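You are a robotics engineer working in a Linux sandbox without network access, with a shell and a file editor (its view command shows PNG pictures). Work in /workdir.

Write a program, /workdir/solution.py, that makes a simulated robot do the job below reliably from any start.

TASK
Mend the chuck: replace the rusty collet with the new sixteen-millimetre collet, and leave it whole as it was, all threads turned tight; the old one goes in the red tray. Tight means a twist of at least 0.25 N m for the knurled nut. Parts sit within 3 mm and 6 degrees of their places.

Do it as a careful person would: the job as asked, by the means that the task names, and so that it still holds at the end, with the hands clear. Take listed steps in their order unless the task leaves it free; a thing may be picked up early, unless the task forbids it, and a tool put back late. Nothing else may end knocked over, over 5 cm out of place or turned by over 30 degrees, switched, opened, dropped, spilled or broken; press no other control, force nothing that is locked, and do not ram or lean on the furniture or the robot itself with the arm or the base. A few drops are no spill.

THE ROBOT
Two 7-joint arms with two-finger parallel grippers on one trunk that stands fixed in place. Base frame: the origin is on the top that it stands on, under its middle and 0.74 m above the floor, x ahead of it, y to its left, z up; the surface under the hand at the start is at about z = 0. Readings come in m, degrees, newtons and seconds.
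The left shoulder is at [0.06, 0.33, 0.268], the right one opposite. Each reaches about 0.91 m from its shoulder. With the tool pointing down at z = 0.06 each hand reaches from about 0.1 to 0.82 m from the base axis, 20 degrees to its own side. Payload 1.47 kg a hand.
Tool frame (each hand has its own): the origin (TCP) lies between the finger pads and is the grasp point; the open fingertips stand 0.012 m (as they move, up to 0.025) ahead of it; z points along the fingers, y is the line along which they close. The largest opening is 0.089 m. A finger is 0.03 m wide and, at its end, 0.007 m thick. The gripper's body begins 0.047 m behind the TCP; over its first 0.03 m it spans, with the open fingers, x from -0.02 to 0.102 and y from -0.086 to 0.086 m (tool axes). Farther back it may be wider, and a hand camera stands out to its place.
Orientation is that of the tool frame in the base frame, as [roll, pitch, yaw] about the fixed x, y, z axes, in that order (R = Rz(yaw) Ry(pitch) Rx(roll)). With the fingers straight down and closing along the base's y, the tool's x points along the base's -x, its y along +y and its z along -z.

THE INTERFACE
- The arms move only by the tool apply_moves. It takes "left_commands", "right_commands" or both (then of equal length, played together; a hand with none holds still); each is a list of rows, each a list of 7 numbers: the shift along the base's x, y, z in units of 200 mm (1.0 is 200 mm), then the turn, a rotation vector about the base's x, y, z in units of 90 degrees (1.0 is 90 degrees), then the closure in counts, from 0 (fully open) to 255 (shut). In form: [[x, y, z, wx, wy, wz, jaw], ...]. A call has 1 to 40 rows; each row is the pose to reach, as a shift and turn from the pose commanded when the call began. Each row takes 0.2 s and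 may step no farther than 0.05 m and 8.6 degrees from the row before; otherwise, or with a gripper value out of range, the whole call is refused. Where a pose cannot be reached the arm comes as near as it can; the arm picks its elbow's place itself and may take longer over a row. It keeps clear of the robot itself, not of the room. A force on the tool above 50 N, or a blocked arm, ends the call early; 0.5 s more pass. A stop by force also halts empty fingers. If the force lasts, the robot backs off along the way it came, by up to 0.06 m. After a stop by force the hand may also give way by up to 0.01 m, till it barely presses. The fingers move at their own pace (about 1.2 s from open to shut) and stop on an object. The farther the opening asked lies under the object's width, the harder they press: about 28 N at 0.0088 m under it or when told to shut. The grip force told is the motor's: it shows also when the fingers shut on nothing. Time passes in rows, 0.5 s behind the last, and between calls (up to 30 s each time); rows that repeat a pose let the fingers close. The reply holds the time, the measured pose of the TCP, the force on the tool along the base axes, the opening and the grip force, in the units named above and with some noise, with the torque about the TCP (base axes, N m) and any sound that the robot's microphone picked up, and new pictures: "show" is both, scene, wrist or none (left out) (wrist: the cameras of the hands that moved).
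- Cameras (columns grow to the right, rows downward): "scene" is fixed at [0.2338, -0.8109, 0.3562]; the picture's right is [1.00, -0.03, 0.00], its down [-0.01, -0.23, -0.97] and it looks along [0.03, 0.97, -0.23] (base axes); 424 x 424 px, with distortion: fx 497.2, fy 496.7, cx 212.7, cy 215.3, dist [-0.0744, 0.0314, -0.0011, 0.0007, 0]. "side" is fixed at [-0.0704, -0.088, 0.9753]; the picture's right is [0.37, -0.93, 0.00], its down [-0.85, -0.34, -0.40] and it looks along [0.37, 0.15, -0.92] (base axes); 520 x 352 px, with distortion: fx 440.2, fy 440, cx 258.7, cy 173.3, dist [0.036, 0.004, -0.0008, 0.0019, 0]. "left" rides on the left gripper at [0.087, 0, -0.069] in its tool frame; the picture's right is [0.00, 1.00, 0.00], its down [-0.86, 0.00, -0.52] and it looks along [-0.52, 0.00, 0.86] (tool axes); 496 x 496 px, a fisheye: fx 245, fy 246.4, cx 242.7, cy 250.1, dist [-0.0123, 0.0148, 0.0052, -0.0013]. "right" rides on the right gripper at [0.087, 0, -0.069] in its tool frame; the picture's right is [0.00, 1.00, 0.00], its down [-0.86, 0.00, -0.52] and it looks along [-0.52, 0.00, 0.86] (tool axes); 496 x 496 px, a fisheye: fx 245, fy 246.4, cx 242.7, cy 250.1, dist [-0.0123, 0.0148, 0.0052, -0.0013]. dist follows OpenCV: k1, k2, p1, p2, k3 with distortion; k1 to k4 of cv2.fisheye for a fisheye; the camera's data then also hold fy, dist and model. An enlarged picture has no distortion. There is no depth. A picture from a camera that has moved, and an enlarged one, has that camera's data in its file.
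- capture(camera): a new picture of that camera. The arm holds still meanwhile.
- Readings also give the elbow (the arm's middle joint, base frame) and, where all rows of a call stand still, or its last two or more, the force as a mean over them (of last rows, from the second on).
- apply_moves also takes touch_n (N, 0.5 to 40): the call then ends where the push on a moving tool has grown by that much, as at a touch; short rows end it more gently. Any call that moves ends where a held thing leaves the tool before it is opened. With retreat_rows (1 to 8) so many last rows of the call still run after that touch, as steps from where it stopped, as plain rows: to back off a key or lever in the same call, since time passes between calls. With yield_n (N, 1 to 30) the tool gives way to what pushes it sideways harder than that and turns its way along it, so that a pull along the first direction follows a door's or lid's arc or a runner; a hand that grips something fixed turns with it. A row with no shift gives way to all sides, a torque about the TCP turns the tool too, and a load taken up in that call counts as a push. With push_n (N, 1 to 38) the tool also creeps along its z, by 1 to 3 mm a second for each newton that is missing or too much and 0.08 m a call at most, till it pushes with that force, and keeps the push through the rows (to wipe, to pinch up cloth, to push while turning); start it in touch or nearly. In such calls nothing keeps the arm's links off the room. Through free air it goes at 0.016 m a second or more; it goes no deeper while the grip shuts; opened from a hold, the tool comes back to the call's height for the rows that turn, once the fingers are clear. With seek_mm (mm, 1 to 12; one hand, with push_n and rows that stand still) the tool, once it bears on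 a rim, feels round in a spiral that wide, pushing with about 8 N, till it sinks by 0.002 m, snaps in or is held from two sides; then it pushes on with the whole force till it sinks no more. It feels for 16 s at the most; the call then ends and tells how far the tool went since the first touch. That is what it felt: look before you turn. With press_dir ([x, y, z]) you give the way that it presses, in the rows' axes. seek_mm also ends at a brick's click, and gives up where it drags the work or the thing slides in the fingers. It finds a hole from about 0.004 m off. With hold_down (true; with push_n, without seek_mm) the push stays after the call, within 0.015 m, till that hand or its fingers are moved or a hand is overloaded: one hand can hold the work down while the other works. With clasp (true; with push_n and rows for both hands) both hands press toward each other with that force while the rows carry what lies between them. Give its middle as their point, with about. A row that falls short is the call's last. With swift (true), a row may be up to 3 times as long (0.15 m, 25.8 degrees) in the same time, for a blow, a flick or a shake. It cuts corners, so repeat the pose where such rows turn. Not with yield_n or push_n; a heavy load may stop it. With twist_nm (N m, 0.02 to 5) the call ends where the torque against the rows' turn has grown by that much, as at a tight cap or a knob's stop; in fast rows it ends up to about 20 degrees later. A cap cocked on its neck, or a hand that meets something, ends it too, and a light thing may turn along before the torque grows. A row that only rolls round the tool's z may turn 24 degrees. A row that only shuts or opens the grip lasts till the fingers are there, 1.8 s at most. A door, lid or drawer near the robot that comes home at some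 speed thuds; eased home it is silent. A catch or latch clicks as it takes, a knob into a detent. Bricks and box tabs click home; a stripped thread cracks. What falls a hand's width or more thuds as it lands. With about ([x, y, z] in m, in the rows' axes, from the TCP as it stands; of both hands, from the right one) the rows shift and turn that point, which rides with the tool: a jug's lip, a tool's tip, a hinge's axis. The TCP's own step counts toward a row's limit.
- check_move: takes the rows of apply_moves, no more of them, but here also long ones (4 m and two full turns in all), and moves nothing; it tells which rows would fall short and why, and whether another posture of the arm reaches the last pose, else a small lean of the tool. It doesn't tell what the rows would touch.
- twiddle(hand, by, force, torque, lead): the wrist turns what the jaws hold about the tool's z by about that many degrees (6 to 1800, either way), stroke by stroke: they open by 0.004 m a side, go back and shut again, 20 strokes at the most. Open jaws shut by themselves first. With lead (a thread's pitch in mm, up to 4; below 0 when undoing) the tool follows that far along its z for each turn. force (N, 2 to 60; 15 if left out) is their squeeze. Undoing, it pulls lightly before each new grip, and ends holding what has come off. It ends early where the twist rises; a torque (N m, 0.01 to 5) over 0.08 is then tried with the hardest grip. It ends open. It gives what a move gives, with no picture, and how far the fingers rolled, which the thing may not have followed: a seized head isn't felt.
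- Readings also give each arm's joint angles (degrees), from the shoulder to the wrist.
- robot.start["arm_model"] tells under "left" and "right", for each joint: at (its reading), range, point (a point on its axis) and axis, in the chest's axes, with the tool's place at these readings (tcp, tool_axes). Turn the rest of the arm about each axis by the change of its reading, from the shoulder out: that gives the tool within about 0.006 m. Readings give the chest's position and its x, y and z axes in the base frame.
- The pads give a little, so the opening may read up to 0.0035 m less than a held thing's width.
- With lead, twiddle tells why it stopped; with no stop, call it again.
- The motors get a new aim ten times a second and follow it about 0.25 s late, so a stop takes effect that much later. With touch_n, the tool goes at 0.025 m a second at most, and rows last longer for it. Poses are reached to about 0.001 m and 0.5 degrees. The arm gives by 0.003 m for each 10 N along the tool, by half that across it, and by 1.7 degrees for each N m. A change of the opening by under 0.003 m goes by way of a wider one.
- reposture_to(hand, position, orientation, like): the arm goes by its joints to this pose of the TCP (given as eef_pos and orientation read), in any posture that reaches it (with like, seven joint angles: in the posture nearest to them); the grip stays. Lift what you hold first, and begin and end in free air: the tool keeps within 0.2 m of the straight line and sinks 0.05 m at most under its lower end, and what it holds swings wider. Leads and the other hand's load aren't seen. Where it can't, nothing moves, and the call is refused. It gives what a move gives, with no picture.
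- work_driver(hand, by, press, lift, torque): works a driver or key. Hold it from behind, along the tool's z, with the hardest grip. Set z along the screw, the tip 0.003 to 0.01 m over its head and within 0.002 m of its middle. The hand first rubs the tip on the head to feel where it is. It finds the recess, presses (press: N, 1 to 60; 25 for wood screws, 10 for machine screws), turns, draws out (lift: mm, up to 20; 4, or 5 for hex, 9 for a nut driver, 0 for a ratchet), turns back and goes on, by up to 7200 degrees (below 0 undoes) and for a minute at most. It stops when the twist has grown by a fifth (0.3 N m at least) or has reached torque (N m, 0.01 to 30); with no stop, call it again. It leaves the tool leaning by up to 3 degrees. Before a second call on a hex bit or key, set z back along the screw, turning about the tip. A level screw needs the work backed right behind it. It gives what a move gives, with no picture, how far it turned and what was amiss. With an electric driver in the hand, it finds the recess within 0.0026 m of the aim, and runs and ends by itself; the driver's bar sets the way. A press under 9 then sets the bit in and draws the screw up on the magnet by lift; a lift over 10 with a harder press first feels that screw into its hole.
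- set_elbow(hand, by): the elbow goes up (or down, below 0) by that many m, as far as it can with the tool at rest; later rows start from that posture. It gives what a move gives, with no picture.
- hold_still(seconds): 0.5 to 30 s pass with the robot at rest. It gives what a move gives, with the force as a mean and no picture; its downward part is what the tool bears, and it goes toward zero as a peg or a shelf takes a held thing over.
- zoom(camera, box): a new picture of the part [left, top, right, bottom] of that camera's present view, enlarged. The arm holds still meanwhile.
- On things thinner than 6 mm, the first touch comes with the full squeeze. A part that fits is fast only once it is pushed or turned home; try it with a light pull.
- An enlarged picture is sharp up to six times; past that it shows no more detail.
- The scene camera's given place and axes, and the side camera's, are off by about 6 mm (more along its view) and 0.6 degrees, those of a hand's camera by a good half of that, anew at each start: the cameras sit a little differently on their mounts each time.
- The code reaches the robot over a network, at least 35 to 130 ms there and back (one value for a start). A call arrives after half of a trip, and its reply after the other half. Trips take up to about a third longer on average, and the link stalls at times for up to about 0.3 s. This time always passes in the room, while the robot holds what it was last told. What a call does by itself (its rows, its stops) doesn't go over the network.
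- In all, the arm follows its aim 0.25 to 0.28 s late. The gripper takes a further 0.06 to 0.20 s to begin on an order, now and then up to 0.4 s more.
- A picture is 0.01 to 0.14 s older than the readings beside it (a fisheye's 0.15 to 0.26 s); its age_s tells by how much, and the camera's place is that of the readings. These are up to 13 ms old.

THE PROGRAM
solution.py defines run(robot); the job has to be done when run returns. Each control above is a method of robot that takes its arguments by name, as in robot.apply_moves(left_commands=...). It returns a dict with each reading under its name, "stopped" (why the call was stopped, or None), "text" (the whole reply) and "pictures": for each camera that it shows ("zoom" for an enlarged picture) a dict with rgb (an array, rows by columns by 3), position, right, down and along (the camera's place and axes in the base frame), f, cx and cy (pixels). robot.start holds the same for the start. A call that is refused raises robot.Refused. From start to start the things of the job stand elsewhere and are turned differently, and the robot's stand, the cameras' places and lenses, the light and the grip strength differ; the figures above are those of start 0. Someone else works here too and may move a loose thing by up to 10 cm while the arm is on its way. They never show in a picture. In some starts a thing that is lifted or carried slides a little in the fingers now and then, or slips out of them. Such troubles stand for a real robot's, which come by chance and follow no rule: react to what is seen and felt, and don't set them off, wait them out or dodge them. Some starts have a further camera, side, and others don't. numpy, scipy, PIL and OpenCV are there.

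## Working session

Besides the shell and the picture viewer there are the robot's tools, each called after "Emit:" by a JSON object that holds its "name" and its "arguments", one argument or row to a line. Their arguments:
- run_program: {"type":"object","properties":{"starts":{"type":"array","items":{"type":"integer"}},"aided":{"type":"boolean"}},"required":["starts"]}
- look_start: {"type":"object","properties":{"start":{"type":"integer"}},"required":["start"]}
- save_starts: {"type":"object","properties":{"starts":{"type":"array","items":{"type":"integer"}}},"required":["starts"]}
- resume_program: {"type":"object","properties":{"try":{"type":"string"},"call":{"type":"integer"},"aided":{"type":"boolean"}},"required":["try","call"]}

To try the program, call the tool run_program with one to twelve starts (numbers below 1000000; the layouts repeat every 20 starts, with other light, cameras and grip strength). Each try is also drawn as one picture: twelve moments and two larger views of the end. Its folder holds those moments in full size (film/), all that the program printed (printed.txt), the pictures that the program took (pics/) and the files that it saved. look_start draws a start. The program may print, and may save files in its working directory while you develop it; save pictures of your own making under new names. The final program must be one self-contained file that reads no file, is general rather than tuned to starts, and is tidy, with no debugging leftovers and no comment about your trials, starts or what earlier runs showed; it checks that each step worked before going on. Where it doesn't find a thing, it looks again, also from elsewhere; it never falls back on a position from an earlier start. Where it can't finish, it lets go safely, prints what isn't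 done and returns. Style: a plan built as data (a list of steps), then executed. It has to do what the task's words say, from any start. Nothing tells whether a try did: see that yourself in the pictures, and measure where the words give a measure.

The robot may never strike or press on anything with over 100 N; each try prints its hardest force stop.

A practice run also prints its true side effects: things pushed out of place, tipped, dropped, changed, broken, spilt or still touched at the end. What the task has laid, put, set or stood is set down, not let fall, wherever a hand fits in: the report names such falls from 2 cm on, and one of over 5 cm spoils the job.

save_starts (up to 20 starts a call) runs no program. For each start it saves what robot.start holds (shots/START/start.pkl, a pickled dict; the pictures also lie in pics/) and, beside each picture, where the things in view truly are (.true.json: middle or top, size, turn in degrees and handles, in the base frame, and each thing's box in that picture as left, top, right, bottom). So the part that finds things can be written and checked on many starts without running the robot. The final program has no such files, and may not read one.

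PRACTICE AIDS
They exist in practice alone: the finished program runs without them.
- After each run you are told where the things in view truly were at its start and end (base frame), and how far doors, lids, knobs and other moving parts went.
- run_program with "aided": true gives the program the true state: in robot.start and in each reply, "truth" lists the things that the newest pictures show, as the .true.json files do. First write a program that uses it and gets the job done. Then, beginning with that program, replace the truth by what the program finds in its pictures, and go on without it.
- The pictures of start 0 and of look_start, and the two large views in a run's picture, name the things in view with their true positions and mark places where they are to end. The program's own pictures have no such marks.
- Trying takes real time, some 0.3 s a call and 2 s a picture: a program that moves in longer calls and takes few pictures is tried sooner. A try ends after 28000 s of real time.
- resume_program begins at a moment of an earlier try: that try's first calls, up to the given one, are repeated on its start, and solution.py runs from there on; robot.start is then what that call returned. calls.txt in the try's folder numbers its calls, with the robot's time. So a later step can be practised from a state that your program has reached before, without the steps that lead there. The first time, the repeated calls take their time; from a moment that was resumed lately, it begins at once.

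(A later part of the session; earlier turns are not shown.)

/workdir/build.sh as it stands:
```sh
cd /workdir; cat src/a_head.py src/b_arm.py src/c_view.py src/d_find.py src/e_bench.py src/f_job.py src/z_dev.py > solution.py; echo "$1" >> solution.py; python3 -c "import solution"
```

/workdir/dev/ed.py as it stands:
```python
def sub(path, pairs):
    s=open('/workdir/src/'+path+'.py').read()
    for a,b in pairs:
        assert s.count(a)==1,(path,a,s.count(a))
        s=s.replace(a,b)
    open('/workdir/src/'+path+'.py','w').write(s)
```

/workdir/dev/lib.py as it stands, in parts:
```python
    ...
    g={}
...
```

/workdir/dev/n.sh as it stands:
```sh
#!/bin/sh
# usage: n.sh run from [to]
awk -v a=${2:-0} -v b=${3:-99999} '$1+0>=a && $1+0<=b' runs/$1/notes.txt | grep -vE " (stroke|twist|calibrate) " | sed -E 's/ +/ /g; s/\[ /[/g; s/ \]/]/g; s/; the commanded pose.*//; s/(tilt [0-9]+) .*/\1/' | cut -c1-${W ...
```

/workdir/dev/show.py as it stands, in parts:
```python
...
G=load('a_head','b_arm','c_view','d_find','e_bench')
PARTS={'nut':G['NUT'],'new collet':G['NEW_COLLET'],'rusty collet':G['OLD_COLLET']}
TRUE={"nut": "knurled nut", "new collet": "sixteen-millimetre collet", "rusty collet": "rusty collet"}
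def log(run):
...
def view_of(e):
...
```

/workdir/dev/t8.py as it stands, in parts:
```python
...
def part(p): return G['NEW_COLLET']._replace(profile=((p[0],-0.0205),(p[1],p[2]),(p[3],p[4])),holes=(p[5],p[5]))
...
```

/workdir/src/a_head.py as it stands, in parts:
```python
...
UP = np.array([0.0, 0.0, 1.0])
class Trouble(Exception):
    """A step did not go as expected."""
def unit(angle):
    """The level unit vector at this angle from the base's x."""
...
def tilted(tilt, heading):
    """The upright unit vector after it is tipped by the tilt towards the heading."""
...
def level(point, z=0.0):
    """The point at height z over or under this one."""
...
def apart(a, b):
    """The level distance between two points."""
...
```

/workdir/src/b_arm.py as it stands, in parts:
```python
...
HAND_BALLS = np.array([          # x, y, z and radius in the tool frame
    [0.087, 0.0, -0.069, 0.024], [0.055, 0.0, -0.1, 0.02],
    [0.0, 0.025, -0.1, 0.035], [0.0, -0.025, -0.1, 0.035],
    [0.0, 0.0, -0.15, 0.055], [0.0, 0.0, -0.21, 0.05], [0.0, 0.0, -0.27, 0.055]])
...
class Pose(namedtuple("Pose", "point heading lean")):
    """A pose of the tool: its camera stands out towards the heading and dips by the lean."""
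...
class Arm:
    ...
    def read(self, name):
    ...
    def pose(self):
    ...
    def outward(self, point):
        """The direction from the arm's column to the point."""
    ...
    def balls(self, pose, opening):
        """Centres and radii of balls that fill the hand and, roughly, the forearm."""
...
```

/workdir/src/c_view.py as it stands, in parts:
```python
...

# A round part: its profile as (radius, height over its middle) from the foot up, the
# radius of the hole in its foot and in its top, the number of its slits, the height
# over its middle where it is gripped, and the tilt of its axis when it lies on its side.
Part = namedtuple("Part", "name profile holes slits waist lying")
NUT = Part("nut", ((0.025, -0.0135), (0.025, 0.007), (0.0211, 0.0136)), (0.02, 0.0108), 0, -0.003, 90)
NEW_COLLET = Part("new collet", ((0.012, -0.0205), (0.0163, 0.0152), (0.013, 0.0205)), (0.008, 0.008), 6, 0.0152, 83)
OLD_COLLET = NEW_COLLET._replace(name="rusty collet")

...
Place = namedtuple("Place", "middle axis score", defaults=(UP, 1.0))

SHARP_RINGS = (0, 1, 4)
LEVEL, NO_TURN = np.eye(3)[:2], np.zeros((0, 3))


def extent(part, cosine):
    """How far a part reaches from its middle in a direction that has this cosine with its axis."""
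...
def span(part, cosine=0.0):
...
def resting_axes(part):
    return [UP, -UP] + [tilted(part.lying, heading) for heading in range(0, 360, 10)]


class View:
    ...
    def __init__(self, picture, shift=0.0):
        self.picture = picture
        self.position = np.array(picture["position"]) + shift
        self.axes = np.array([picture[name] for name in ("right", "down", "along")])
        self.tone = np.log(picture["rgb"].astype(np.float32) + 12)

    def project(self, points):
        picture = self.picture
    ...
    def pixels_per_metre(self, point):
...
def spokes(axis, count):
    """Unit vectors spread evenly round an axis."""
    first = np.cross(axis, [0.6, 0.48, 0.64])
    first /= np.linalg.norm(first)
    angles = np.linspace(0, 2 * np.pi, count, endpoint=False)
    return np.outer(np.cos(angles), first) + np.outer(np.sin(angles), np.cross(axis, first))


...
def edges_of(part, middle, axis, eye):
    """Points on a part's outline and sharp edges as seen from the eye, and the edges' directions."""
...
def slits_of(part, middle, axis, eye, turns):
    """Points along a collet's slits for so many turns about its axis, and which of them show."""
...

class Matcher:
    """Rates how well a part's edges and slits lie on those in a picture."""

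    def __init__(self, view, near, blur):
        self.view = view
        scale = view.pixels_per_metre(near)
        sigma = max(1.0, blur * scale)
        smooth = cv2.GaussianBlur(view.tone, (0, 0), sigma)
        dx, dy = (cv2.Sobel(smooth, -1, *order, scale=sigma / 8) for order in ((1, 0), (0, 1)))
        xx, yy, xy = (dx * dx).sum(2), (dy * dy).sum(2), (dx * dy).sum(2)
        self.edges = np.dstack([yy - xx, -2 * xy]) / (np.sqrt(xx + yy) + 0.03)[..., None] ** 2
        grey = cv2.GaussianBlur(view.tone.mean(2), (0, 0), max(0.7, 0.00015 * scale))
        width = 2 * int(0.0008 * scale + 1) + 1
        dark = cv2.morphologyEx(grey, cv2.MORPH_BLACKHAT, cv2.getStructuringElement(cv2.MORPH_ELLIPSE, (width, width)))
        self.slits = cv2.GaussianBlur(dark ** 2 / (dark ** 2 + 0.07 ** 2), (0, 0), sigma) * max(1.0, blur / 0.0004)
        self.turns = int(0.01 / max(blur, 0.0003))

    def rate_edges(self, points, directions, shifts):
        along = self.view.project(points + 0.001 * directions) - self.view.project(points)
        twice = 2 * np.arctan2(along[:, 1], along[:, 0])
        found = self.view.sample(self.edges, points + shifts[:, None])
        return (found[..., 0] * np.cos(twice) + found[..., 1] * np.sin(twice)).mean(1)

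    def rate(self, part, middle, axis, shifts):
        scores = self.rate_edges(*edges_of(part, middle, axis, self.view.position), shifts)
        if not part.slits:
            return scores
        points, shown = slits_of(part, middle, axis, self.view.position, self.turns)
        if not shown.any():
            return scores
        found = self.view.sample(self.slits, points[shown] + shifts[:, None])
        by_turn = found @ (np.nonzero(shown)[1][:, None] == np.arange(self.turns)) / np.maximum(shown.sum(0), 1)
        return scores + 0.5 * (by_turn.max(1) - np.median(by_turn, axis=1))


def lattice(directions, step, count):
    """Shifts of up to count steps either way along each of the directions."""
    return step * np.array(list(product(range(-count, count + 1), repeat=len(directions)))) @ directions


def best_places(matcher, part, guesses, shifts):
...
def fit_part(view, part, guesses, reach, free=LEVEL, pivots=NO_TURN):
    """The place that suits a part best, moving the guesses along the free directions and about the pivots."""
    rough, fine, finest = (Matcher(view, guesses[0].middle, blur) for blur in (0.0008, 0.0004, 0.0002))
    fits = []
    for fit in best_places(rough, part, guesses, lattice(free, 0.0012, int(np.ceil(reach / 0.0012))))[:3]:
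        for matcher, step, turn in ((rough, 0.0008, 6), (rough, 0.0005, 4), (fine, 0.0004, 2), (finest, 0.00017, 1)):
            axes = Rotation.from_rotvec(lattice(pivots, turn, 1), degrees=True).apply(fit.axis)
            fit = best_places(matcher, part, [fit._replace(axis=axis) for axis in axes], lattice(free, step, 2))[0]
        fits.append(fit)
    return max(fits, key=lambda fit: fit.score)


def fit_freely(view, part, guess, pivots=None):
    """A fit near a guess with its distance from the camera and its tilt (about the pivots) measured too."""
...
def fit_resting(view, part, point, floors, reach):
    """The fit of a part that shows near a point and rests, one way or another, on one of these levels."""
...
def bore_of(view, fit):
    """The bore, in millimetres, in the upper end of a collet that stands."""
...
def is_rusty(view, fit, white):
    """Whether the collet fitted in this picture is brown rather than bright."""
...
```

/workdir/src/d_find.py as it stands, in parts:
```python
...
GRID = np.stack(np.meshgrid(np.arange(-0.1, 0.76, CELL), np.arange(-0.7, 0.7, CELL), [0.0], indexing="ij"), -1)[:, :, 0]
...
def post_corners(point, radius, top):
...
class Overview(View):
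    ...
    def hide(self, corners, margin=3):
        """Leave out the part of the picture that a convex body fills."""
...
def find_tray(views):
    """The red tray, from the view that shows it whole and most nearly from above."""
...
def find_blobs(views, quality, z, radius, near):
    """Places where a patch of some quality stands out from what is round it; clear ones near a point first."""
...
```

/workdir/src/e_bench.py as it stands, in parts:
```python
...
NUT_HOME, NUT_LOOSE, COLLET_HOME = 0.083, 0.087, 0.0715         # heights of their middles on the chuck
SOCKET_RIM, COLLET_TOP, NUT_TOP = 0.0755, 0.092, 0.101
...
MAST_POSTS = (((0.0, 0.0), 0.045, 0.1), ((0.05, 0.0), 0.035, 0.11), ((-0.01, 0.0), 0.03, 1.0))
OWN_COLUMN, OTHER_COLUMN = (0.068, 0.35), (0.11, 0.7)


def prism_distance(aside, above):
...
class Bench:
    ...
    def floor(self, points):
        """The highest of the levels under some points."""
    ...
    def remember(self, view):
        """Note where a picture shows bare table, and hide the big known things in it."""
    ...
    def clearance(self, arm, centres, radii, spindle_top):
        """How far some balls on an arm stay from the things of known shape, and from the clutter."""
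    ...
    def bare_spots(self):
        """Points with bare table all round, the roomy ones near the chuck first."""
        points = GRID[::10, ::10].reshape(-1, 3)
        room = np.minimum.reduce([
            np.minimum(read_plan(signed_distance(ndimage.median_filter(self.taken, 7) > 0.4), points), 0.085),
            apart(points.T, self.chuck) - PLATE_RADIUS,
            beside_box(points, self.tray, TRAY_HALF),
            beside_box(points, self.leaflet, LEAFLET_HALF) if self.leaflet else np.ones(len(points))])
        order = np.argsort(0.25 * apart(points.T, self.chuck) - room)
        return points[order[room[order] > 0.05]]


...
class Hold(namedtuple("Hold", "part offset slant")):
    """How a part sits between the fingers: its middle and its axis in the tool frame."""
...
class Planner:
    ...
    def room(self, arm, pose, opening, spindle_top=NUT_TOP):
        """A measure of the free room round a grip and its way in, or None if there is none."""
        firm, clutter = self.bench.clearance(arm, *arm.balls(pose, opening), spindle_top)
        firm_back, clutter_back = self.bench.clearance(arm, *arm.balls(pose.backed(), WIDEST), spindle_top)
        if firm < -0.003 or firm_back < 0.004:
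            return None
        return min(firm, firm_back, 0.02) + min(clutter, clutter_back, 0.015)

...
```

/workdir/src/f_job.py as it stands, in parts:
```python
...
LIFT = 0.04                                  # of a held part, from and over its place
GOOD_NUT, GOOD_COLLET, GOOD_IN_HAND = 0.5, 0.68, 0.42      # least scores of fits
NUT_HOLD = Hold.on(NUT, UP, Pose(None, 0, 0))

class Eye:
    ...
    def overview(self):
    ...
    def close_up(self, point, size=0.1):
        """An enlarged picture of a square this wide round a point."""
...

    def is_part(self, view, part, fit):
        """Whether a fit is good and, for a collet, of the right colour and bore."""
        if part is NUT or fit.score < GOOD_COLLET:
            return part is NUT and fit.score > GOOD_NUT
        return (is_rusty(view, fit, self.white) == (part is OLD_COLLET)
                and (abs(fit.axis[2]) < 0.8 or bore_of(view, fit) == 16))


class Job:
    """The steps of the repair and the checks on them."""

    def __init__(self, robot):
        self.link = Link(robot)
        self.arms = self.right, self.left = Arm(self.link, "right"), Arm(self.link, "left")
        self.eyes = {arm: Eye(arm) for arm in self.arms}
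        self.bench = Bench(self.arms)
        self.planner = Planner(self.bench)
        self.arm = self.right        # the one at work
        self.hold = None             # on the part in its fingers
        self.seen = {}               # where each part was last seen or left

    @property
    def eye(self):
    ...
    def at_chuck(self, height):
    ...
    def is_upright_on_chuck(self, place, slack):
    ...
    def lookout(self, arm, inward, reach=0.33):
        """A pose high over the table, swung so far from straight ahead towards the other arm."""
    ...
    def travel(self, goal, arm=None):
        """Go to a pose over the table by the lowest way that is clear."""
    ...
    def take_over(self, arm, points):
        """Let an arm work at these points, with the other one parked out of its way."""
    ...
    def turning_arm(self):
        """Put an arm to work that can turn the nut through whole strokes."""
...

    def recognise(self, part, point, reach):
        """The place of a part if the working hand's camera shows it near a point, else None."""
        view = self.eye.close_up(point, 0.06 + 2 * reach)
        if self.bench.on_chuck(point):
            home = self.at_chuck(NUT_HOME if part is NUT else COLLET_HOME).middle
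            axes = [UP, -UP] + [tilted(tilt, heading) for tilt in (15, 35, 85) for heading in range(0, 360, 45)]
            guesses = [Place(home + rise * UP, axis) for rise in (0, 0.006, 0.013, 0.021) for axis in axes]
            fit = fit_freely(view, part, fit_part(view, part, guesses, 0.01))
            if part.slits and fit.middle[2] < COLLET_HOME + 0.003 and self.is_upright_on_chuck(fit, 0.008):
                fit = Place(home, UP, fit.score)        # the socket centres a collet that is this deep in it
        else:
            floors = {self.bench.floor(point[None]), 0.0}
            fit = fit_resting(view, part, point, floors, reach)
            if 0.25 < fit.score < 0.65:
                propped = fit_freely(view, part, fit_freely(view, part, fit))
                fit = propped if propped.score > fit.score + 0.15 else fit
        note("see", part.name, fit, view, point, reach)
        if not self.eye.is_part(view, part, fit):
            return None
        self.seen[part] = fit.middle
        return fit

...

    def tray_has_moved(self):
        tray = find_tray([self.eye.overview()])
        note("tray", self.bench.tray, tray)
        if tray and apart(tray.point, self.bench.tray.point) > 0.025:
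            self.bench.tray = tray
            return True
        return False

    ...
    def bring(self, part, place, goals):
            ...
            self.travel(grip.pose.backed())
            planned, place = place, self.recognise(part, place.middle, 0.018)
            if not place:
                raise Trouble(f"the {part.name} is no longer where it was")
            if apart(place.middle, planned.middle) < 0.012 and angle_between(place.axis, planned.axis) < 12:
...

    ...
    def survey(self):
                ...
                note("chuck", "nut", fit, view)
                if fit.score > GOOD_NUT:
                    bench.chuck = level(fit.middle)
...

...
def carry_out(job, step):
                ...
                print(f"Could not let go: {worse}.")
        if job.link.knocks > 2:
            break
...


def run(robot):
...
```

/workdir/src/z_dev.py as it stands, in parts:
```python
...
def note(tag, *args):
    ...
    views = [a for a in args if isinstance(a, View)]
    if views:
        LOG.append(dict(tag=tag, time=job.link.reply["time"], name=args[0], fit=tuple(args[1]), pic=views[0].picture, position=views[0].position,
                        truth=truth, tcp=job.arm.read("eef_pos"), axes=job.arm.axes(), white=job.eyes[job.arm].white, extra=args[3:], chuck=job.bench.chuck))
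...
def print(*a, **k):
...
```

```bash
cd /workdir && python3 - <<'E'
import sys; sys.path.insert(0,'dev')
from ed import sub
s=open('src/c_view.py').read()
a=s.index('class Matcher:'); b=s.index('def lattice(')
s=s[:a]+'''class Matcher:
    """Rates how well a part's edges and slits lie on those in an enlarged picture."""

    def __init__(self, view, near, blur):
        self.view, picture = view, view.picture
        self.pinhole = np.array([[picture["f"], 0, picture["cx"]],
                                 [0, picture.get("fy", picture["f"]), picture["cy"]], [0, 0, 1]]) @ view.axes
        scale = view.pixels_per_metre(near)
        sigma = np.clip(blur * scale, 1.0, 12.0)
        smooth = cv2.GaussianBlur(view.tone, (0, 0), sigma)
        dx, dy = (cv2.Sobel(smooth, -1, *order, scale=sigma / 8) for order in ((1, 0), (0, 1)))
        xx, yy, xy = (np.einsum("ijk,ijk->ij", a, b) for a, b in ((dx, dx), (dy, dy), (dx, dy)))
        self.edges = np.dstack([yy - xx, -2 * xy]) / (np.sqrt(xx + yy) + 0.03)[..., None] ** 2
        grey = cv2.GaussianBlur(view.tone.mean(2), (0, 0), max(0.7, 0.00015 * scale))
        disc = cv2.getStructuringElement(cv2.MORPH_ELLIPSE, (2 * int(min(0.0008 * scale, 12)) + 3,) * 2)
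        dark = cv2.morphologyEx(grey, cv2.MORPH_BLACKHAT, disc)
        self.slits = cv2.GaussianBlur(dark ** 2 / (dark ** 2 + 0.07 ** 2), (0, 0), sigma) * max(1.0, blur / 0.0004)
        self.turns = int(0.01 / max(blur, 0.0003))

    def sample(self, image, points, shifts):
        """What an image holds at some points, in one row for each shift of them."""
        seen, moved = (np.float32(self.pinhole @ vectors.T) for vectors in (points - self.view.position, shifts))
        u, v, depth = moved[:, :, None] + seen[:, None]
        return cv2.remap(image, u / depth, v / depth, cv2.INTER_LINEAR).reshape(len(shifts), -1)

    def rate_edges(self, points, directions, shifts):
        along = self.view.project(points + 0.001 * directions) - self.view.project(points)
        twice = 2 * np.arctan2(along[:, 1], along[:, 0])
        weights = np.float32(np.c_[np.cos(twice), np.sin(twice)]).ravel() / len(points)
        return self.sample(self.edges, points, shifts) @ weights

    def rate_slits(self, points, shown, shifts):
        """How much better the best turn of the slits matches dark lines than the others do."""
        weights = (np.nonzero(shown)[1][:, None] == np.arange(self.turns)) / np.maximum(shown.sum(0), 1)
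        by_turn = self.sample(self.slits, points[shown], shifts) @ np.float32(weights)
        return by_turn.max(1) - np.median(by_turn, axis=1)

    def rate(self, part, middle, axis, shifts):
        scores = self.rate_edges(*edges_of(part, middle, axis, self.view.position), shifts)
        if part.slits:
            points, shown = slits_of(part, middle, axis, self.view.position, self.turns)
            if shown.any():
                scores += 0.5 * self.rate_slits(points, shown, shifts)
        return scores


'''+s[b:]
open('src/c_view.py','w').write(s)
sub('c_view',[
('''    rough, fine, finest = (Matcher(view, guesses[0].middle, blur) for blur in (0.0008, 0.0004, 0.0002))
''','''    view.matchers = view.matchers or [Matcher(view, guesses[0].middle, blur) for blur in (0.0008, 0.0004, 0.0002)]
    rough, fine, finest = view.matchers
'''),
('''        self.tone = np.log(picture["rgb"].astype(np.float32) + 12)
''','''        self.tone = np.log(picture["rgb"].astype(np.float32) + 12)
        self.matchers = None
'''),
('''    first = np.cross(axis, [0.6, 0.48, 0.64])
    first /= np.linalg.norm(first)
    angles = np.linspace(0, 2 * np.pi, count, endpoint=False)
    return np.outer(np.cos(angles), first) + np.outer(np.sin(angles), np.cross(axis, first))
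''','''    first = np.cross(axis, [0.6, 0.48, 0.64])
    first /= np.linalg.norm(first)
    angles = np.arange(count) * 2 * np.pi / count
    return np.outer(np.cos(angles), first) + np.outer(np.sin(angles), np.cross(axis, first))
'''),
('for heading in range(0, 360, 10)]','for heading in range(0, 360, 15)]'),
])
E
cat > dev/t10.py <<'E'
from show import *
import time,cProfile,pstats
L=log('028_start8'); 
E=[e for e in L if e['tag']=='see' and e['name']=='new collet'][:12]
def go():
  for e in E:
    v=view_of(e); p,reach=e['extra']; t=time.process_time()
    f=G['fit_resting'](v,PARTS[e['name']],p,{0.0},reach); t1=time.process_time()
    g=G['fit_freely'](v,PARTS[e['name']],f)
    print(e['time'],round(e['fit'][2],2),round(f.score,2),round(g.score,2),round(t1-t,2),round(time.process_time()-t1,2))
cProfile.run('go()','/tmp/p'); pstats.Stats('/tmp/p').sort_stats('tottime').print_stats(8)
E
cd dev && python3 t10.py | cut -c1-140
```

```text
57.4 0.52 0.52 0.48 2.91 0.88
57.4 0.77 0.77 0.83 2.78 1.04
268.6 0.67 0.67 0.72 2.58 0.68
268.6 0.66 0.66 0.72 2.73 0.75
268.6 0.57 0.57 0.56 2.93 0.69
268.6 0.41 0.41 0.41 2.86 0.66
268.6 0.12 0.13 0.14 2.8 0.72
268.6 0.6 0.59 0.61 2.61 0.58
268.6 0.39 0.39 0.43 2.23 0.72
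268.6 0.4 0.4 0.43 2.76 0.53
268.6 0.35 0.36 0.38 2.84 0.62
268.6 0.39 0.39 0.42 2.57 0.51
Tue Dec 22 00:37:56 2026    /tmp/p

         1654764 function calls (1649076 primitive calls) in 25.309 seconds

   Ordered by: internal time
   List reduced from 150 to 8 due to restriction <8>

   ncalls  tottime  percall  cumtime  percall filename:lineno(function)
     2376    6.140    0.003    6.140    0.003 {remap}
     2376    4.323    0.002   10.726    0.005 core:401(sample)
     1188    1.738    0.001    5.161    0.004 core:350(edges_of)
     1188    1.085    0.001    9.097    0.008 core:413(rate_slits)
     1188    0.902    0.001    2.618    0.002 core:369(slits_of)
    21420    0.806    0.000    0.806    0.000 {method 'reduce' of 'numpy.ufunc' objects}
       36    0.743    0.021    2.490    0.069 core:385(__init__)
```

```bash
cd /workdir && cat > dev/t11.py <<'E'
from show import *
rows=[]
for run in sys.argv[1:]:
    seen=set()
    for e in log(run):
        if e['tag'] not in('see','in hand'): continue
        t=e['truth'].get(TRUE[e['name']]); f=G['Place'](*e['fit'])
        if not t or f.score<0.45: continue
        key=(e['name'],tuple(np.round(f.middle/0.004)),tuple(np.round(e['position']/0.03)))
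        if key in seen: continue
        seen.add(key)
        if abs(f.middle[2]-0.0715)<1e-6: continue
        ok=np.linalg.norm(f.middle-t['centre'])<0.009
        v=view_of(e); part=PARTS[e['name']]; out=[]
        for blur in (0.0002,):
            M=G['Matcher'](v,f.middle,blur); P,D=G['edges_of'](part,f.middle,f.axis,v.position); z=np.zeros((1,3))
            each=np.array([M.rate_edges(P[i:i+1],D[i:i+1],z)[0] for i in range(len(P))])
            sl=M.rate_slits(*G['slits_of'](part,f.middle,f.axis,v.position,M.turns),z)[0] if part.slits else 0
            out+=[each.mean(),sl,np.median(each),np.percentile(each,25),(each>0.15).mean()]
        rows.append((e['name'],ok,'up' if f.axis[2]>0.8 else 'inv' if f.axis[2]<-0.8 else 'ly',np.linalg.norm(v.position-f.middle)>0.25,f.score,*out,run,e['time']))
from collections import defaultdict
D=defaultdict(list)
for r in rows: D[r[:4]].append(r[4:-2])
print('score edges slits median q25 frac')
for k in sorted(D):
    A=np.array(D[k]); print(k[0],'TRUE' if k[1] else 'false',k[2],'far' if k[3] else 'near',len(A),'min' if k[1] else 'max',(A.min(0) if k[1] else A.max(0)).round(2),'med',np.median(A,0).round(2))
E
cd dev && time python3 t11.py 028_start8 028_start11 027_start11 028_start7 028_start10 027_start10
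```

```text
score edges slits median q25 frac
new collet false inv far 2 max [0.55 0.24 0.78 0.17 0.   0.53] med [ 0.54  0.2   0.68  0.14 -0.01  0.48]
new collet false ly near 6 max [0.61 0.55 0.64 0.76 0.14 0.75] med [0.52 0.43 0.16 0.56 0.04 0.68]
new collet false ly far 128 max [0.62 0.55 0.38 0.8  0.55 0.9 ] med [0.5  0.45 0.12 0.61 0.11 0.73]
new collet false up near 3 max [0.68 0.44 0.72 0.62 0.08 0.65] med [0.48 0.37 0.21 0.45 0.06 0.63]
new collet false up far 6 max [ 0.52  0.2   0.7   0.23 -0.    0.52] med [ 0.46  0.17  0.59  0.18 -0.    0.51]
new collet TRUE up near 9 min [0.67 0.35 0.64 0.32 0.06 0.59] med [0.88 0.51 0.75 0.6  0.35 0.83]
new collet TRUE up far 13 min [0.64 0.41 0.42 0.34 0.18 0.77] med [0.77 0.49 0.54 0.54 0.27 0.84]
nut TRUE up near 20 min [0.46 0.46 0.   0.54 0.24 0.8 ] med [0.67 0.67 0.   0.74 0.59 0.98]
nut TRUE up far 2 min [0.69 0.69 0.   0.74 0.69 0.98] med [0.71 0.71 0.   0.75 0.69 0.99]
rusty collet TRUE up near 8 min [0.75 0.47 0.54 0.54 0.18 0.79] med [0.99 0.62 0.68 0.7  0.57 0.94]
rusty collet TRUE up far 7 min [0.94 0.6  0.64 0.63 0.45 0.95] med [1.01 0.65 0.68 0.69 0.52 0.98]
real	0m26.495s
user	0m23.633s
sys	0m2.150s
```

```bash
cd /workdir && python3 - <<'E'
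import sys; sys.path.insert(0,'dev')
from ed import sub
sub('c_view',[
('''# A round part: its profile as (radius, height over its middle) from the foot up, the
# radius of the hole in its foot and in its top, the number of its slits, the height
# over its middle where it is gripped, and the tilt of its axis when it lies on its side.
Part = namedtuple("Part", "name profile holes slits waist lying")
NUT = Part("nut", ((0.025, -0.0135), (0.025, 0.007), (0.0211, 0.0136)), (0.02, 0.0108), 0, -0.003, 90)
NEW_COLLET = Part("new collet", ((0.012, -0.0205), (0.0163, 0.0152), (0.013, 0.0205)), (0.008, 0.008), 6, 0.0152, 83)
''','''Part = namedtuple("Part", (
    "name",
    "profile",       # (radius, height over its middle) from the foot up
    "holes",         # radius of the hole in its foot and in its top
    "slits",
    "waist",         # height over its middle where it is gripped
    "lying",         # tilt of its axis when it lies on its side
    "sure"))         # score from which a fit in a picture is trusted
NUT = Part("nut", ((0.025, -0.0135), (0.025, 0.007), (0.0211, 0.0136)), (0.02, 0.0108), 0, -0.003, 90, 0.5)
NEW_COLLET = Part("new collet", ((0.012, -0.0205), (0.0163, 0.0152), (0.013, 0.0205)), (0.008, 0.008), 6, 0.0152, 83, 0.85)
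'''),
('''

SHARP_RINGS = (0, 1, 4)
LEVEL, NO_TURN = np.eye(3)[:2], np.zeros((0, 3))
''','''
SHARP_RINGS = (0, 1, 4)                              # corners that show as edges even inside the outline
LEVEL, NO_TURN = np.eye(3)[:2], np.zeros((0, 3))     # directions and pivots for a fit
'''),
('scores += 0.5 * self.rate_slits','scores += self.rate_slits'),
])
sub('e_bench',[
('''OWN_COLUMN, OTHER_COLUMN = (0.068, 0.35), (0.11, 0.7)
''','''OWN_COLUMN, OTHER_COLUMN = (0.068, 0.35), (0.11, 0.7)
FENCE = ((0, 0.58), (90, 0.48), (135, 0.21), (180, 0.0), (270, 0.55), (315, 0.57))     # bearing and distance
'''),
('''        points = GRID[::10, ::10].reshape(-1, 3)
''','''        points = np.array(list(product(np.arange(0.14, 0.55, 0.02), np.arange(-0.36, 0.37, 0.02), [0.0])))
'''),
('''"""Points with bare table all round, the roomy ones near the chuck first."""''','''"""Points before the robot with bare table all round, the roomy ones near the chuck first."""'''),
('''        firm, clutter = self.bench.clearance(arm, *arm.balls(pose, opening), spindle_top)
''','''        wrist = pose.point + pose.axes() @ HAND_BALLS[-1, :3]
        if any(wrist @ unit(way) > max(limit, pose.point @ unit(way) + 0.02) for way, limit in FENCE):
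            return None          # walls may stand beyond the fence
        firm, clutter = self.bench.clearance(arm, *arm.balls(pose, opening), spindle_top)
'''),
])
s=open('src/f_job.py').read()
a=s.index('    def recognise(self'); b=s.index('    def tray_has_moved')
s=s[:a]+'''    def measure(self, part, point, reach):
        """The best fit of a part near a point in the working hand's camera; a wrong collet scores nothing."""
        view, on_chuck = self.eye.close_up(point, 0.06 + 2 * reach), self.bench.on_chuck(point)
        if on_chuck:
            home = self.at_chuck(NUT_HOME if part is NUT else COLLET_HOME).middle
            axes = [UP, -UP] + [tilted(tilt, heading) for tilt in (15, 35, 85) for heading in range(0, 360, 45)]
            guesses = [Place(home + rise * UP, axis) for rise in (0, 0.006, 0.013, 0.021) for axis in axes]
            fit = fit_freely(view, part, fit_part(view, part, guesses, 0.01))
        else:
            fit = fit_resting(view, part, point, {self.bench.floor(point[None]), 0.0}, reach)
            if 0.7 < fit.score / part.sure < 1.2:
                propped = fit_freely(view, part, fit_freely(view, part, fit))
                fit = propped if propped.score > fit.score + 0.25 * part.sure else fit
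        note("see", part.name, fit, view, point, reach)
        if part.slits and not self.eye.is_collet(view, part, fit):
            note("wrong kind")
            return fit._replace(score=0.0)
        if part.slits and on_chuck and fit.middle[2] < COLLET_HOME + 0.003 and self.is_upright_on_chuck(fit, 0.008):
            return Place(home, UP, fit.score)        # the socket centres a collet that is this deep in it
        return fit

    def recognise(self, part, point):
        """The place of a part if the working hand's camera clearly shows it near a point, else None."""
        fit = self.measure(part, point, 0.018)
        if fit.score < part.sure:
            return None
        self.seen[part] = fit.middle
        return fit

    def look_on_chuck(self, part):
        """The place of a part if it is on the chuck, else None."""
        arm, middle = self.arm, self.at_chuck(NUT_HOME).middle
        if apart(arm.pose().point, middle) < 0.01 and abs(arm.pose().lean) < 2:
            heading = arm.pose().heading
        else:
            heading = self.turning_arm().outward(middle)
        self.travel(Pose(level(self.bench.chuck, 0.147), heading, 0))
        return self.recognise(part, middle)

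    def likely_points(self, part):
        """Points on the table where a part may be, judged from where the working hand is."""
        view, bench, near = self.eye.overview(), self.bench, self.seen.get(part)
        bench.tray = find_tray([view]) or bench.tray
        bench.remember(view)
        view.hide(post_corners(bench.chuck, 0.03, NUT_TOP))
        view.taken *= 1 - cv2.dilate(np.maximum(view.blue, view.red), np.ones((7, 7)))
        quality = {NUT: "black", OLD_COLLET: "rust", NEW_COLLET: "taken"}[part]
        points = find_blobs([view], quality, 0.018, span(part) / 2, bench.chuck if near is None else near)[:5]
        if near is not None and not bench.on_chuck(near):
            points = [near] + [point for point in points if apart(point, near) > 0.01]
        if part is NEW_COLLET and near is not None and apart(near, bench.chuck) < 0.2:
            points += [bench.chuck + 0.062 * unit(angle) for angle in range(0, 360, 45)]
        return [level(point, 0.018) for point in points]

    def sightings(self, part):
        """Fits of a part, first on the chuck if it may be there and then all over the table."""
        near = self.seen.get(part, self.bench.chuck)
        if part in self.seen and apart(near, self.bench.chuck) < 0.07:
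            yield self.look_on_chuck(part)
        arms = sorted(self.arms, key=lambda arm: apart(near, arm.base) - 0.15 * (arm is self.arm))
        for swing, arm in product((None, -50, 10), arms):
            chuck = arm.inward(self.bench.chuck)
            inward = np.clip(arm.inward(near), chuck - 50, chuck + 10) if swing is None else chuck + swing
            self.take_over(arm, [self.lookout(arm, inward).point])
            self.travel(self.lookout(arm, inward))
            for point in self.likely_points(part):
                yield self.measure(part, level(point, 0.018), 0.024)

    def find(self, part):
        """The place of a part: the first sure one, else the likeliest that a closer look has not ruled out."""
        best = Place(None, UP, 0.8 * part.sure)
        for fit in filter(None, self.sightings(part)):
            misled = sum(apart(fit.middle, point) < 0.015 for point in self.misled[part])
            if fit.score * 0.9 ** misled > best.score:
                best = fit._replace(score=fit.score * 0.9 ** misled)
            if best.score > part.sure:
                break
        if best.middle is None:
            raise Trouble(f"the {part.name} is nowhere to be seen")
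        self.seen[part] = best.middle
        return best

    def look_in_hand(self):
        """Measure how the held part sits now, for it may have slid or swung between the pads."""
        hold, axes, tcp = self.hold, self.arm.axes(), self.arm.read("eef_pos")
        part, place = hold.part, hold.place(self.arm.pose())
        view, waist = self.eye.close_up(place.middle, 0.09), place.middle + part.waist * place.axis
        swings = Rotation.from_rotvec(np.outer(range(-90, 91, 6), axes[:, 1]), degrees=True).apply(place.axis)
        slid, swung = (fit_freely(view, part, fit_part(view, part, guesses, 0.012, axes.T[::2], pivots), pivots)
                       for guesses, pivots in (([place], NO_TURN),
                                               ([Place(waist - part.waist * axis, axis) for axis in swings], axes.T[1:2])))
        fit = swung if swung.score > 1.08 * slid.score else slid
        note("in hand", part.name, fit, view, place.middle, place.axis, round(slid.score, 2), round(swung.score, 2))
        if fit.score > part.sure:
            self.hold = Hold(part, axes.T @ (fit.middle - tcp), axes.T @ fit.axis)

'''+s[b:]
a=s.index('    def is_part(self'); b=s.index('class Job:')
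s=s[:a]+'''    def is_collet(self, view, collet, fit):
        """Whether a fitted collet has the colour and the bore of this one."""
        return (is_rusty(view, fit, self.white) == (collet is OLD_COLLET)
                and (abs(fit.axis[2]) < 0.8 or bore_of(view, fit) == 16))


'''+s[b:]
open('src/f_job.py','w').write(s)
sub('f_job',[
('GOOD_NUT, GOOD_COLLET, GOOD_IN_HAND = 0.5, 0.68, 0.42      # least scores of fits\n','PATIENCE = 1500                              # seconds after which a failed step is not tried again\n'),
('if fit.score > GOOD_NUT:','if fit.score > NUT.sure:'),
('''        self.seen = {}               # where each part was last seen or left
''','''        self.seen = {}               # where each part was last seen or left
        self.misled = {part: [] for part in (NUT, OLD_COLLET, NEW_COLLET)}       # where it was not after all
'''),
('''self.recognise(part, place.middle, 0.018)
            if not place:
''','''self.recognise(part, place.middle)
            if not place:
                self.misled[part].append(planned.middle)
                self.planner.failed.append(grip.pose)
'''),
('if job.link.knocks > 2:','if job.link.knocks > 2 or job.link.reply["time"] > PATIENCE:'),
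('yield self.measure(part, level(point, 0.018), 0.024)','yield self.measure(part, point, 0.024)'),
])
sub('z_dev',[('    if views:\n','    if views and args[1].score > 0.3:\n')])
E
sh build.sh "INJECT=0.5; SEED=1; LIMIT=1; PATIENCE=1000"
```

```text
(no output)
```

Emit:
{"name": "run_program", "arguments": {
  "starts": [2,3],
  "aided": true
}}

```text
start 2: the program ran to its end; ended at 635 s after 323 calls; force stops 0; side effects: none; picture: runs/029_start2/film.png
truly, at the start (base frame, m): sixteen-millimetre collet middle [0.372, -0.211, 0.021], turned -146.0 degrees; knurled nut middle [0.305, -0.11, 0.083], turned -90.0 degrees; rusty collet middle [0.305, -0.11, 0.072], turned -90.0 degrees; red tray top [0.305, 0.181, 0.004], turned -105.0 degrees; scrap tray middle [0.305, 0.181, 0.016], turned -105.0 degrees; four-millimetre collet middle [0.271, -0.266, 0.029], turned -103.0 degrees; collet leaflet middle [0.604, -0.133, 0.133], turned -104.0 degrees; ten-millimetre collet middle [0.258, -0.319, 0.029], turned -86.0 degrees; collet block middle [0.255, -0.318, 0.01], turned -103.0 degrees
truly, at the end (base frame, m): sixteen-millimetre collet middle [0.305, -0.11, 0.072], turned 166.0 degrees; knurled nut middle [0.305, -0.11, 0.082], turned 73.0 degrees; rusty collet middle [0.302, 0.183, 0.025], turned -59.0 degrees; red tray top [0.305, 0.181, 0.004], turned -105.0 degrees; four-millimetre collet middle [0.271, -0.266, 0.029], turned -103.0 degrees; collet leaflet middle [0.604, -0.133, 0.133], turned -104.0 degrees; ten-millimetre collet middle [0.258, -0.319, 0.029], turned -86.0 degrees; scrap tray middle [0.305, 0.181, 0.016], turned -105.0 degrees; collet block middle [0.255, -0.318, 0.01], turned -103.0 degrees
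The chuck is mended.

start 3: the program ran to its end; ended at 1033 s after 521 calls; force stops 0; side effects: none; picture: runs/029_start3/film.png
truly, at the start (base frame, m): sixteen-millimetre collet middle [0.37, -0.264, 0.021], turned 97.0 degrees; knurled nut middle [0.305, -0.11, 0.083], turned -90.0 degrees; rusty collet middle [0.305, -0.11, 0.072], turned -90.0 degrees; red tray top [0.291, 0.152, 0.004], turned -113.0 degrees; collet leaflet middle [0.583, 0.03, 0.133], turned -79.0 degrees; ten-millimetre collet middle [0.206, -0.293, 0.029], turned -55.0 degrees; scrap tray middle [0.291, 0.152, 0.016], turned -113.0 degrees; four-millimetre collet middle [0.189, -0.242, 0.029], turned -72.0 degrees; collet block middle [0.202, -0.294, 0.01], turned -72.0 degrees
truly, at the end (base frame, m): sixteen-millimetre collet middle [0.495, -0.074, 0.015], turned 14.0 degrees; knurled nut middle [0.159, -0.079, 0.014], turned 87.0 degrees; rusty collet middle [0.27, 0.213, 0.019], turned 164.0 degrees; red tray top [0.287, 0.159, 0.004], turned -113.0 degrees; ten-millimetre collet middle [0.206, -0.293, 0.029], turned -55.0 degrees; four-millimetre collet middle [0.189, -0.242, 0.029], turned -72.0 degrees
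Not done: seat the new collet in the chuck; put the nut on its thread; turn the nut tight; take the hands clear.
```

```bash
cd /workdir; dev/n.sh 029_start2 120 | grep -vE " step | tray |s 0.[0-3]" | cut -c1-135
```

```text
120.0 r gap 0.0501 27.5 [-4.5 -1.1 2.3]
131.0 r in hand nut [0.2012 0.0417 0.0524] ax [-0. 0. 1.] s 0.63 err [0.2 0.7 0.4] tilt 0
136.4 r lower [0.0001 -0.0001 0.001] -0.0 [0.1 -0.4 -2.]
141.6 r see rusty collet [0.3014 -0.1139 0.0654] ax [0.04 0.06 1.] s 1.19 err [-3.6 -3.9 -6.6] tilt 0
145.0 r see rusty collet [0.3033 -0.1116 0.0687] ax [0.02 0.04 1.] s 1.29 err [-1.7 -1.6 -3.3] tilt 0
145.0 r move left [0.3055 -0.1097 0.102] h-61 l0 [0.3033 0.1854 0.0245] ax [0. 0. 1.] s 1.00 True
160.6 l see rusty collet [0.3075 -0.1092 0.0714] ax [-0.01 0.01 1.] s 1.27 err [2.5 0.8 -0.6] tilt 0
169.9 l gap 0.0322 27.6 [-1.9 -1.3 2.8]
178.6 l in hand rusty collet [0.3046 0.1868 0.0624] ax [0. 0. 1.] s 1.39 err [1.6 1.8 0.4] tilt 0
185.0 l lower [0.0006 -0.0002 0.] -0.0 [-0.3 -0.6 0.4]
190.4 l see rusty collet [0.3021 0.1834 0.0205] ax [0. 0. 1.] s 1.30 err [0.1 0.4 -4.5] tilt 0
196.8 r see new collet [0.3732 -0.2105 0.0205] ax [0. 0. 1.] s 1.32 err [1.2 0.5 -0.5] tilt 0
196.8 r move right [0.3732 -0.2105 0.051] h21 l0 [0.3055 -0.1097 0.0715] ax [0. 0. 1.] s 1.00 True
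206.1 r see new collet [0.3728 -0.2103 0.0205] ax [0. 0. 1.] s 1.19 err [0.8 0.7 -0.5] tilt 0
213.7 r gap 0.0307 27.7 [-0.7 -1. 1.]
222.3 r TEXT ['heard: thud']
222.3 r INJECTED drop new collet [0.3163 -0.1239 0.1357] h38 l0
222.3 r PRINT Could not seat the new collet in the chuck: the right arm was stopped: the held thing left the tool.
226.5 r see new collet [0.3132 -0.1021 0.0908] ax [0.1 0.27 0.96] s 0.56 err [90.2 126.9 75.8] tilt 84
231.1 r see new collet [0.2028 0.0362 0.0144] ax [0. 0.99 0.12] s 0.50 err [-20.2 265.2 -0.6] tilt 84
231.1 r see new collet [0.2243 -0.2296 0.0144] ax [-0.93 0.34 0.12] s 1.33 err [1.3 -0.6 -0.6] tilt 84
231.1 r move right [0.2152 -0.2264 0.0305] h340 l21 [0.42 0.04 0.0144] ax [-0.32 -0.94 0.12] s 1.00 False
245.4 r see new collet [0.2261 -0.2294 0.0144] ax [-0.93 0.34 0.12] s 0.92 err [3.1 -0.4 -0.6] tilt 84
252.1 r gap 0.031 27.9 [-0.4 0.4 1.4]
260.8 r in hand new collet [0.4203 0.0402 0.0491] ax [-0.3 -0.88 -0.37] s 1.13 err [1.3 2.2 -5.9] tilt 83
260.8 r PRINT Could not seat the new collet in the chuck: the new collet cannot be set down as it is held.
269.9 r in hand new collet [0.4213 0.0219 0.0615] ax [0.04 -0.01 -1.] s 1.22 err [5.3 -1.1 2.5] tilt 153
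275.1 r lower [-0.0002 -0.0015 0.0101] -46.9 [-0.8 0. 0.8]
283.6 r see new collet [0.4445 0.0161 0.0144] ax [-0.95 0.29 0.12] s 0.83 err [0.5 1.1 -0.6] tilt 82
283.6 r see new collet [0.4444 0.0162 0.0144] ax [-0.95 0.27 0.12] s 0.81 err [0.4 1.2 -0.6] tilt 82
283.6 r see new collet [0.2042 0.038 0.0144] ax [-0.82 -0.56 0.12] s 0.52 err [-239.8 23. -0.6] tilt 82
283.6 r see new collet [0.2771 -0.2613 0.0144] ax [-0.14 -0.98 0.12] s 0.45 err [-166.9 -276.3 -0.6] tilt 82
283.6 r wrong kind
283.6 r see new collet [0.3012 0.1857 0.0205] ax [0. 0. 1.] s 1.18 err [-142.8 170.7 5.5] tilt 82
283.6 r wrong kind
283.6 r see new collet [0.3488 -0.0837 0.0244] ax [-0.87 -0.48 0.12] s 0.61 err [-95.2 -98.7 9.4] tilt 82
283.6 r see new collet [0.3487 -0.0833 0.0244] ax [-0.87 -0.48 0.12] s 0.63 err [-95.3 -98.3 9.4] tilt 82
283.6 r see new collet [0.3219 -0.0637 0.0144] ax [-0.29 -0.95 0.12] s 0.61 err [-122.1 -78.7 -0.6] tilt 82
283.6 r see new collet [0.252 -0.0544 0.0144] ax [0.05 -0.99 0.12] s 0.46 err [-192. -69.4 -0.6] tilt 82
283.6 r see new collet [0.2615 -0.1175 0.0144] ax [0.19 -0.97 0.12] s 0.47 err [-182.5 -132.5 -0.6] tilt 82
283.6 r see new collet [0.2721 -0.1496 0.0244] ax [-0.71 -0.69 0.12] s 0.42 err [-171.9 -164.6 9.4] tilt 82
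283.6 r see new collet [0.313 -0.1475 0.0205] ax [0. 0. -1.] s 0.42 err [-131. -162.5 5.5] tilt 82
283.6 r wrong kind
283.6 r see new collet [0.3467 -0.1369 0.0205] ax [0. 0. -1.] s 0.50 err [-97.3 -151.9 5.5] tilt 82
283.6 r wrong kind
316.9 l see new collet [0.4447 0.0142 0.0144] ax [-0.95 0.27 0.12] s 1.00 err [0.7 -0.8 -0.6] tilt 82
316.9 l move left [0.4249 0.0199 0.0305] h164 l21 [0.46 0.14 0.0205] ax [0. 0. 1.] s 1.00 False
335.8 l see new collet [0.4462 0.0153 0.0144] ax [-0.95 0.27 0.12] s 1.15 err [2.2 0.3 -0.6] tilt 82
342.2 l gap 0.0316 27.9 [-0.8 -0.5 0.2]
351.1 l in hand new collet [0.464 0.1307 0.0395] ax [-0.01 0.16 0.99] s 1.08 err [3. -9.3 -23.5] tilt 2
354.1 l in hand new collet [0.4607 0.1404 0.0588] ax [0. 0.04 1.] s 1.11 err [2.7 -6.6 -26.2] tilt 5
359.9 l lower [-0.0008 -0.0001 -0.0074] -54.2 [0.9 -0.7 -2.]
362.5 l move left [0.46 0.14 0.051] h-25 l0 [0.3069 -0.1091 0.0715] ax [0. 0. 1.] s 1.00 True
374.1 l see new collet [0.4661 0.1588 0.0144] ax [0.26 0.96 0.12] s 0.53 err [2.1 -14.2 -0.6] tilt 82
374.1 l PRINT Could not seat the new collet in the chuck: the new collet is no longer where it was.
382.1 l see new collet [0.4655 0.1714 0.0138] ax [0.24 0.96 0.13] s 1.37 err [1.5 -1.6 -1.2] tilt 82
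382.1 l move left [0.4714 0.1945 0.0299] h76 l35 [0.44 0.04 0.0205] ax [0. 0. 1.] s 1.00 False
397.2 l see new collet [0.4657 0.1725 0.0144] ax [0.24 0.96 0.12] s 1.21 err [1.7 -0.5 -0.6] tilt 82
404.7 l gap 0.031 27.6 [0.3 0.8 0.3]
415.2 l in hand new collet [0.4422 0.0391 0.0338] ax [-0.02 0.02 1.] s 1.18 err [2.2 0.1 -25.2] tilt 3
421.3 l lower [0.0007 -0.0007 -0.0081] -47.7002 [0.6 0.9 -0.5]
421.3 l PRINT Could not seat the new collet in the chuck: the new collet did not come to rest where it should.
430.8 l in hand new collet [0.1599 -0.0777 0.0586] ax [0.01 0.03 1.] s 1.27 err [1.9 -0.7 -26.4] tilt 3
437.0 l lower [0.0013 0.0002 -0.0069] -47.6002 [0.2 0.4 -1.8]
448.5 l TEXT ['left hand out of reach, approached as far as the arm can: row 18 (row 18: joint 6 at its end (1 is at the shoulder); sho
452.2 r see new collet [0.1593 -0.0803 0.0205] ax [0. 0. 1.] s 1.23 err [1.3 -0.3 -0.5] tilt 0
452.2 r move right [0.1593 -0.0803 0.051] h68 l0 [0.3055 -0.1097 0.0715] ax [0. 0. 1.] s 1.00 True
463.1 r see new collet [0.1584 -0.0798 0.0205] ax [0. 0. 1.] s 1.32 err [0.4 0.2 -0.5] tilt 0
471.7 r gap 0.0317 28.3 [-0.6 -0.2 -0.8]
477.0 r in hand new collet [0.3058 -0.1091 0.1094] ax [-0. -0. 1.] s 1.25 err [-0.2 -0.1 -0.6] tilt 0
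483.3 r lower [-0.0012 -0.0006 0.0002] -0.1 [-0.6 0. 0.1]
488.0 r see new collet [0.3021 -0.1125 0.0674] ax [0.08 0.04 1.] s 1.23 err [-2.9 -2.5 -4.6] tilt 0
492.6 r see nut [0.1996 0.04 0.0135] ax [0. 0. 1.] s 0.69 err [0.6 -0. -0.5] tilt 0
492.6 r move right [0.1996 0.04 0.0258] h69 l0 [0.3055 -0.1097 0.087] ax [0. 0. 1.] s 1.00 True
500.1 r PRINT Could not put the nut on its thread: the nut is no longer where it was.
506.1 r see nut [0.1514 -0.0011 0.0135] ax [0. 0. 1.] s 0.67 err [0.4 -0.1 -0.5] tilt 0
506.1 r move right [0.1514 -0.0011 0.0258] h29 l0 [0.3055 -0.1097 0.087] ax [0. 0. 1.] s 1.00 True
517.1 r see nut [0.1509 -0.0007 0.0135] ax [0. 0. 1.] s 0.60 err [-0.1 0.3 -0.5] tilt 0
525.9 r gap 0.049 27.7 [0.2 -0.6 0.5]
531.9 r in hand nut [0.3058 -0.1092 0.1299] ax [-0. 0. 1.] s 0.67 err [0.8 0.8 0.9] tilt 0
537.2 r lower [-0.0003 -0. 0.001] -0.1 [1.7 -0.2 -2.4]
549.0 r gap 0.0487 27.7 [0.4 -0.2 0.1]
555.4 r gap 0.0491 27.2 [-1.8 -2.5 2.]
559.4 r see nut [0.3055 -0.1096 0.0879] ax [0. 0. 1.] s 0.71 err [0.5 0.4 0.9] tilt 0
570.5 r gap 0.0497 27.0 [0.1 -0.1 0.2]
581.7 r gap 0.05 27.6 [-0.4 0.6 -0.8]
592.9 r gap 0.0499 28.0 [-1.1 -2.4 0.8]
604.2 r gap 0.05 27.5 [-0.1 0.4 0.4]
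618.8 r gap 0.05 27.7 [-0.6 -4.2 2.7]
619.9 r STOP stopped in row 3 (right hand): the torque grew by the amount asked
629.3 r see nut [0.3055 -0.1098 0.083] ax [0. 0. 1.] s 0.71 err [0.5 0.2 1.] tilt 0
635.3 r PRINT The chuck is mended.
```

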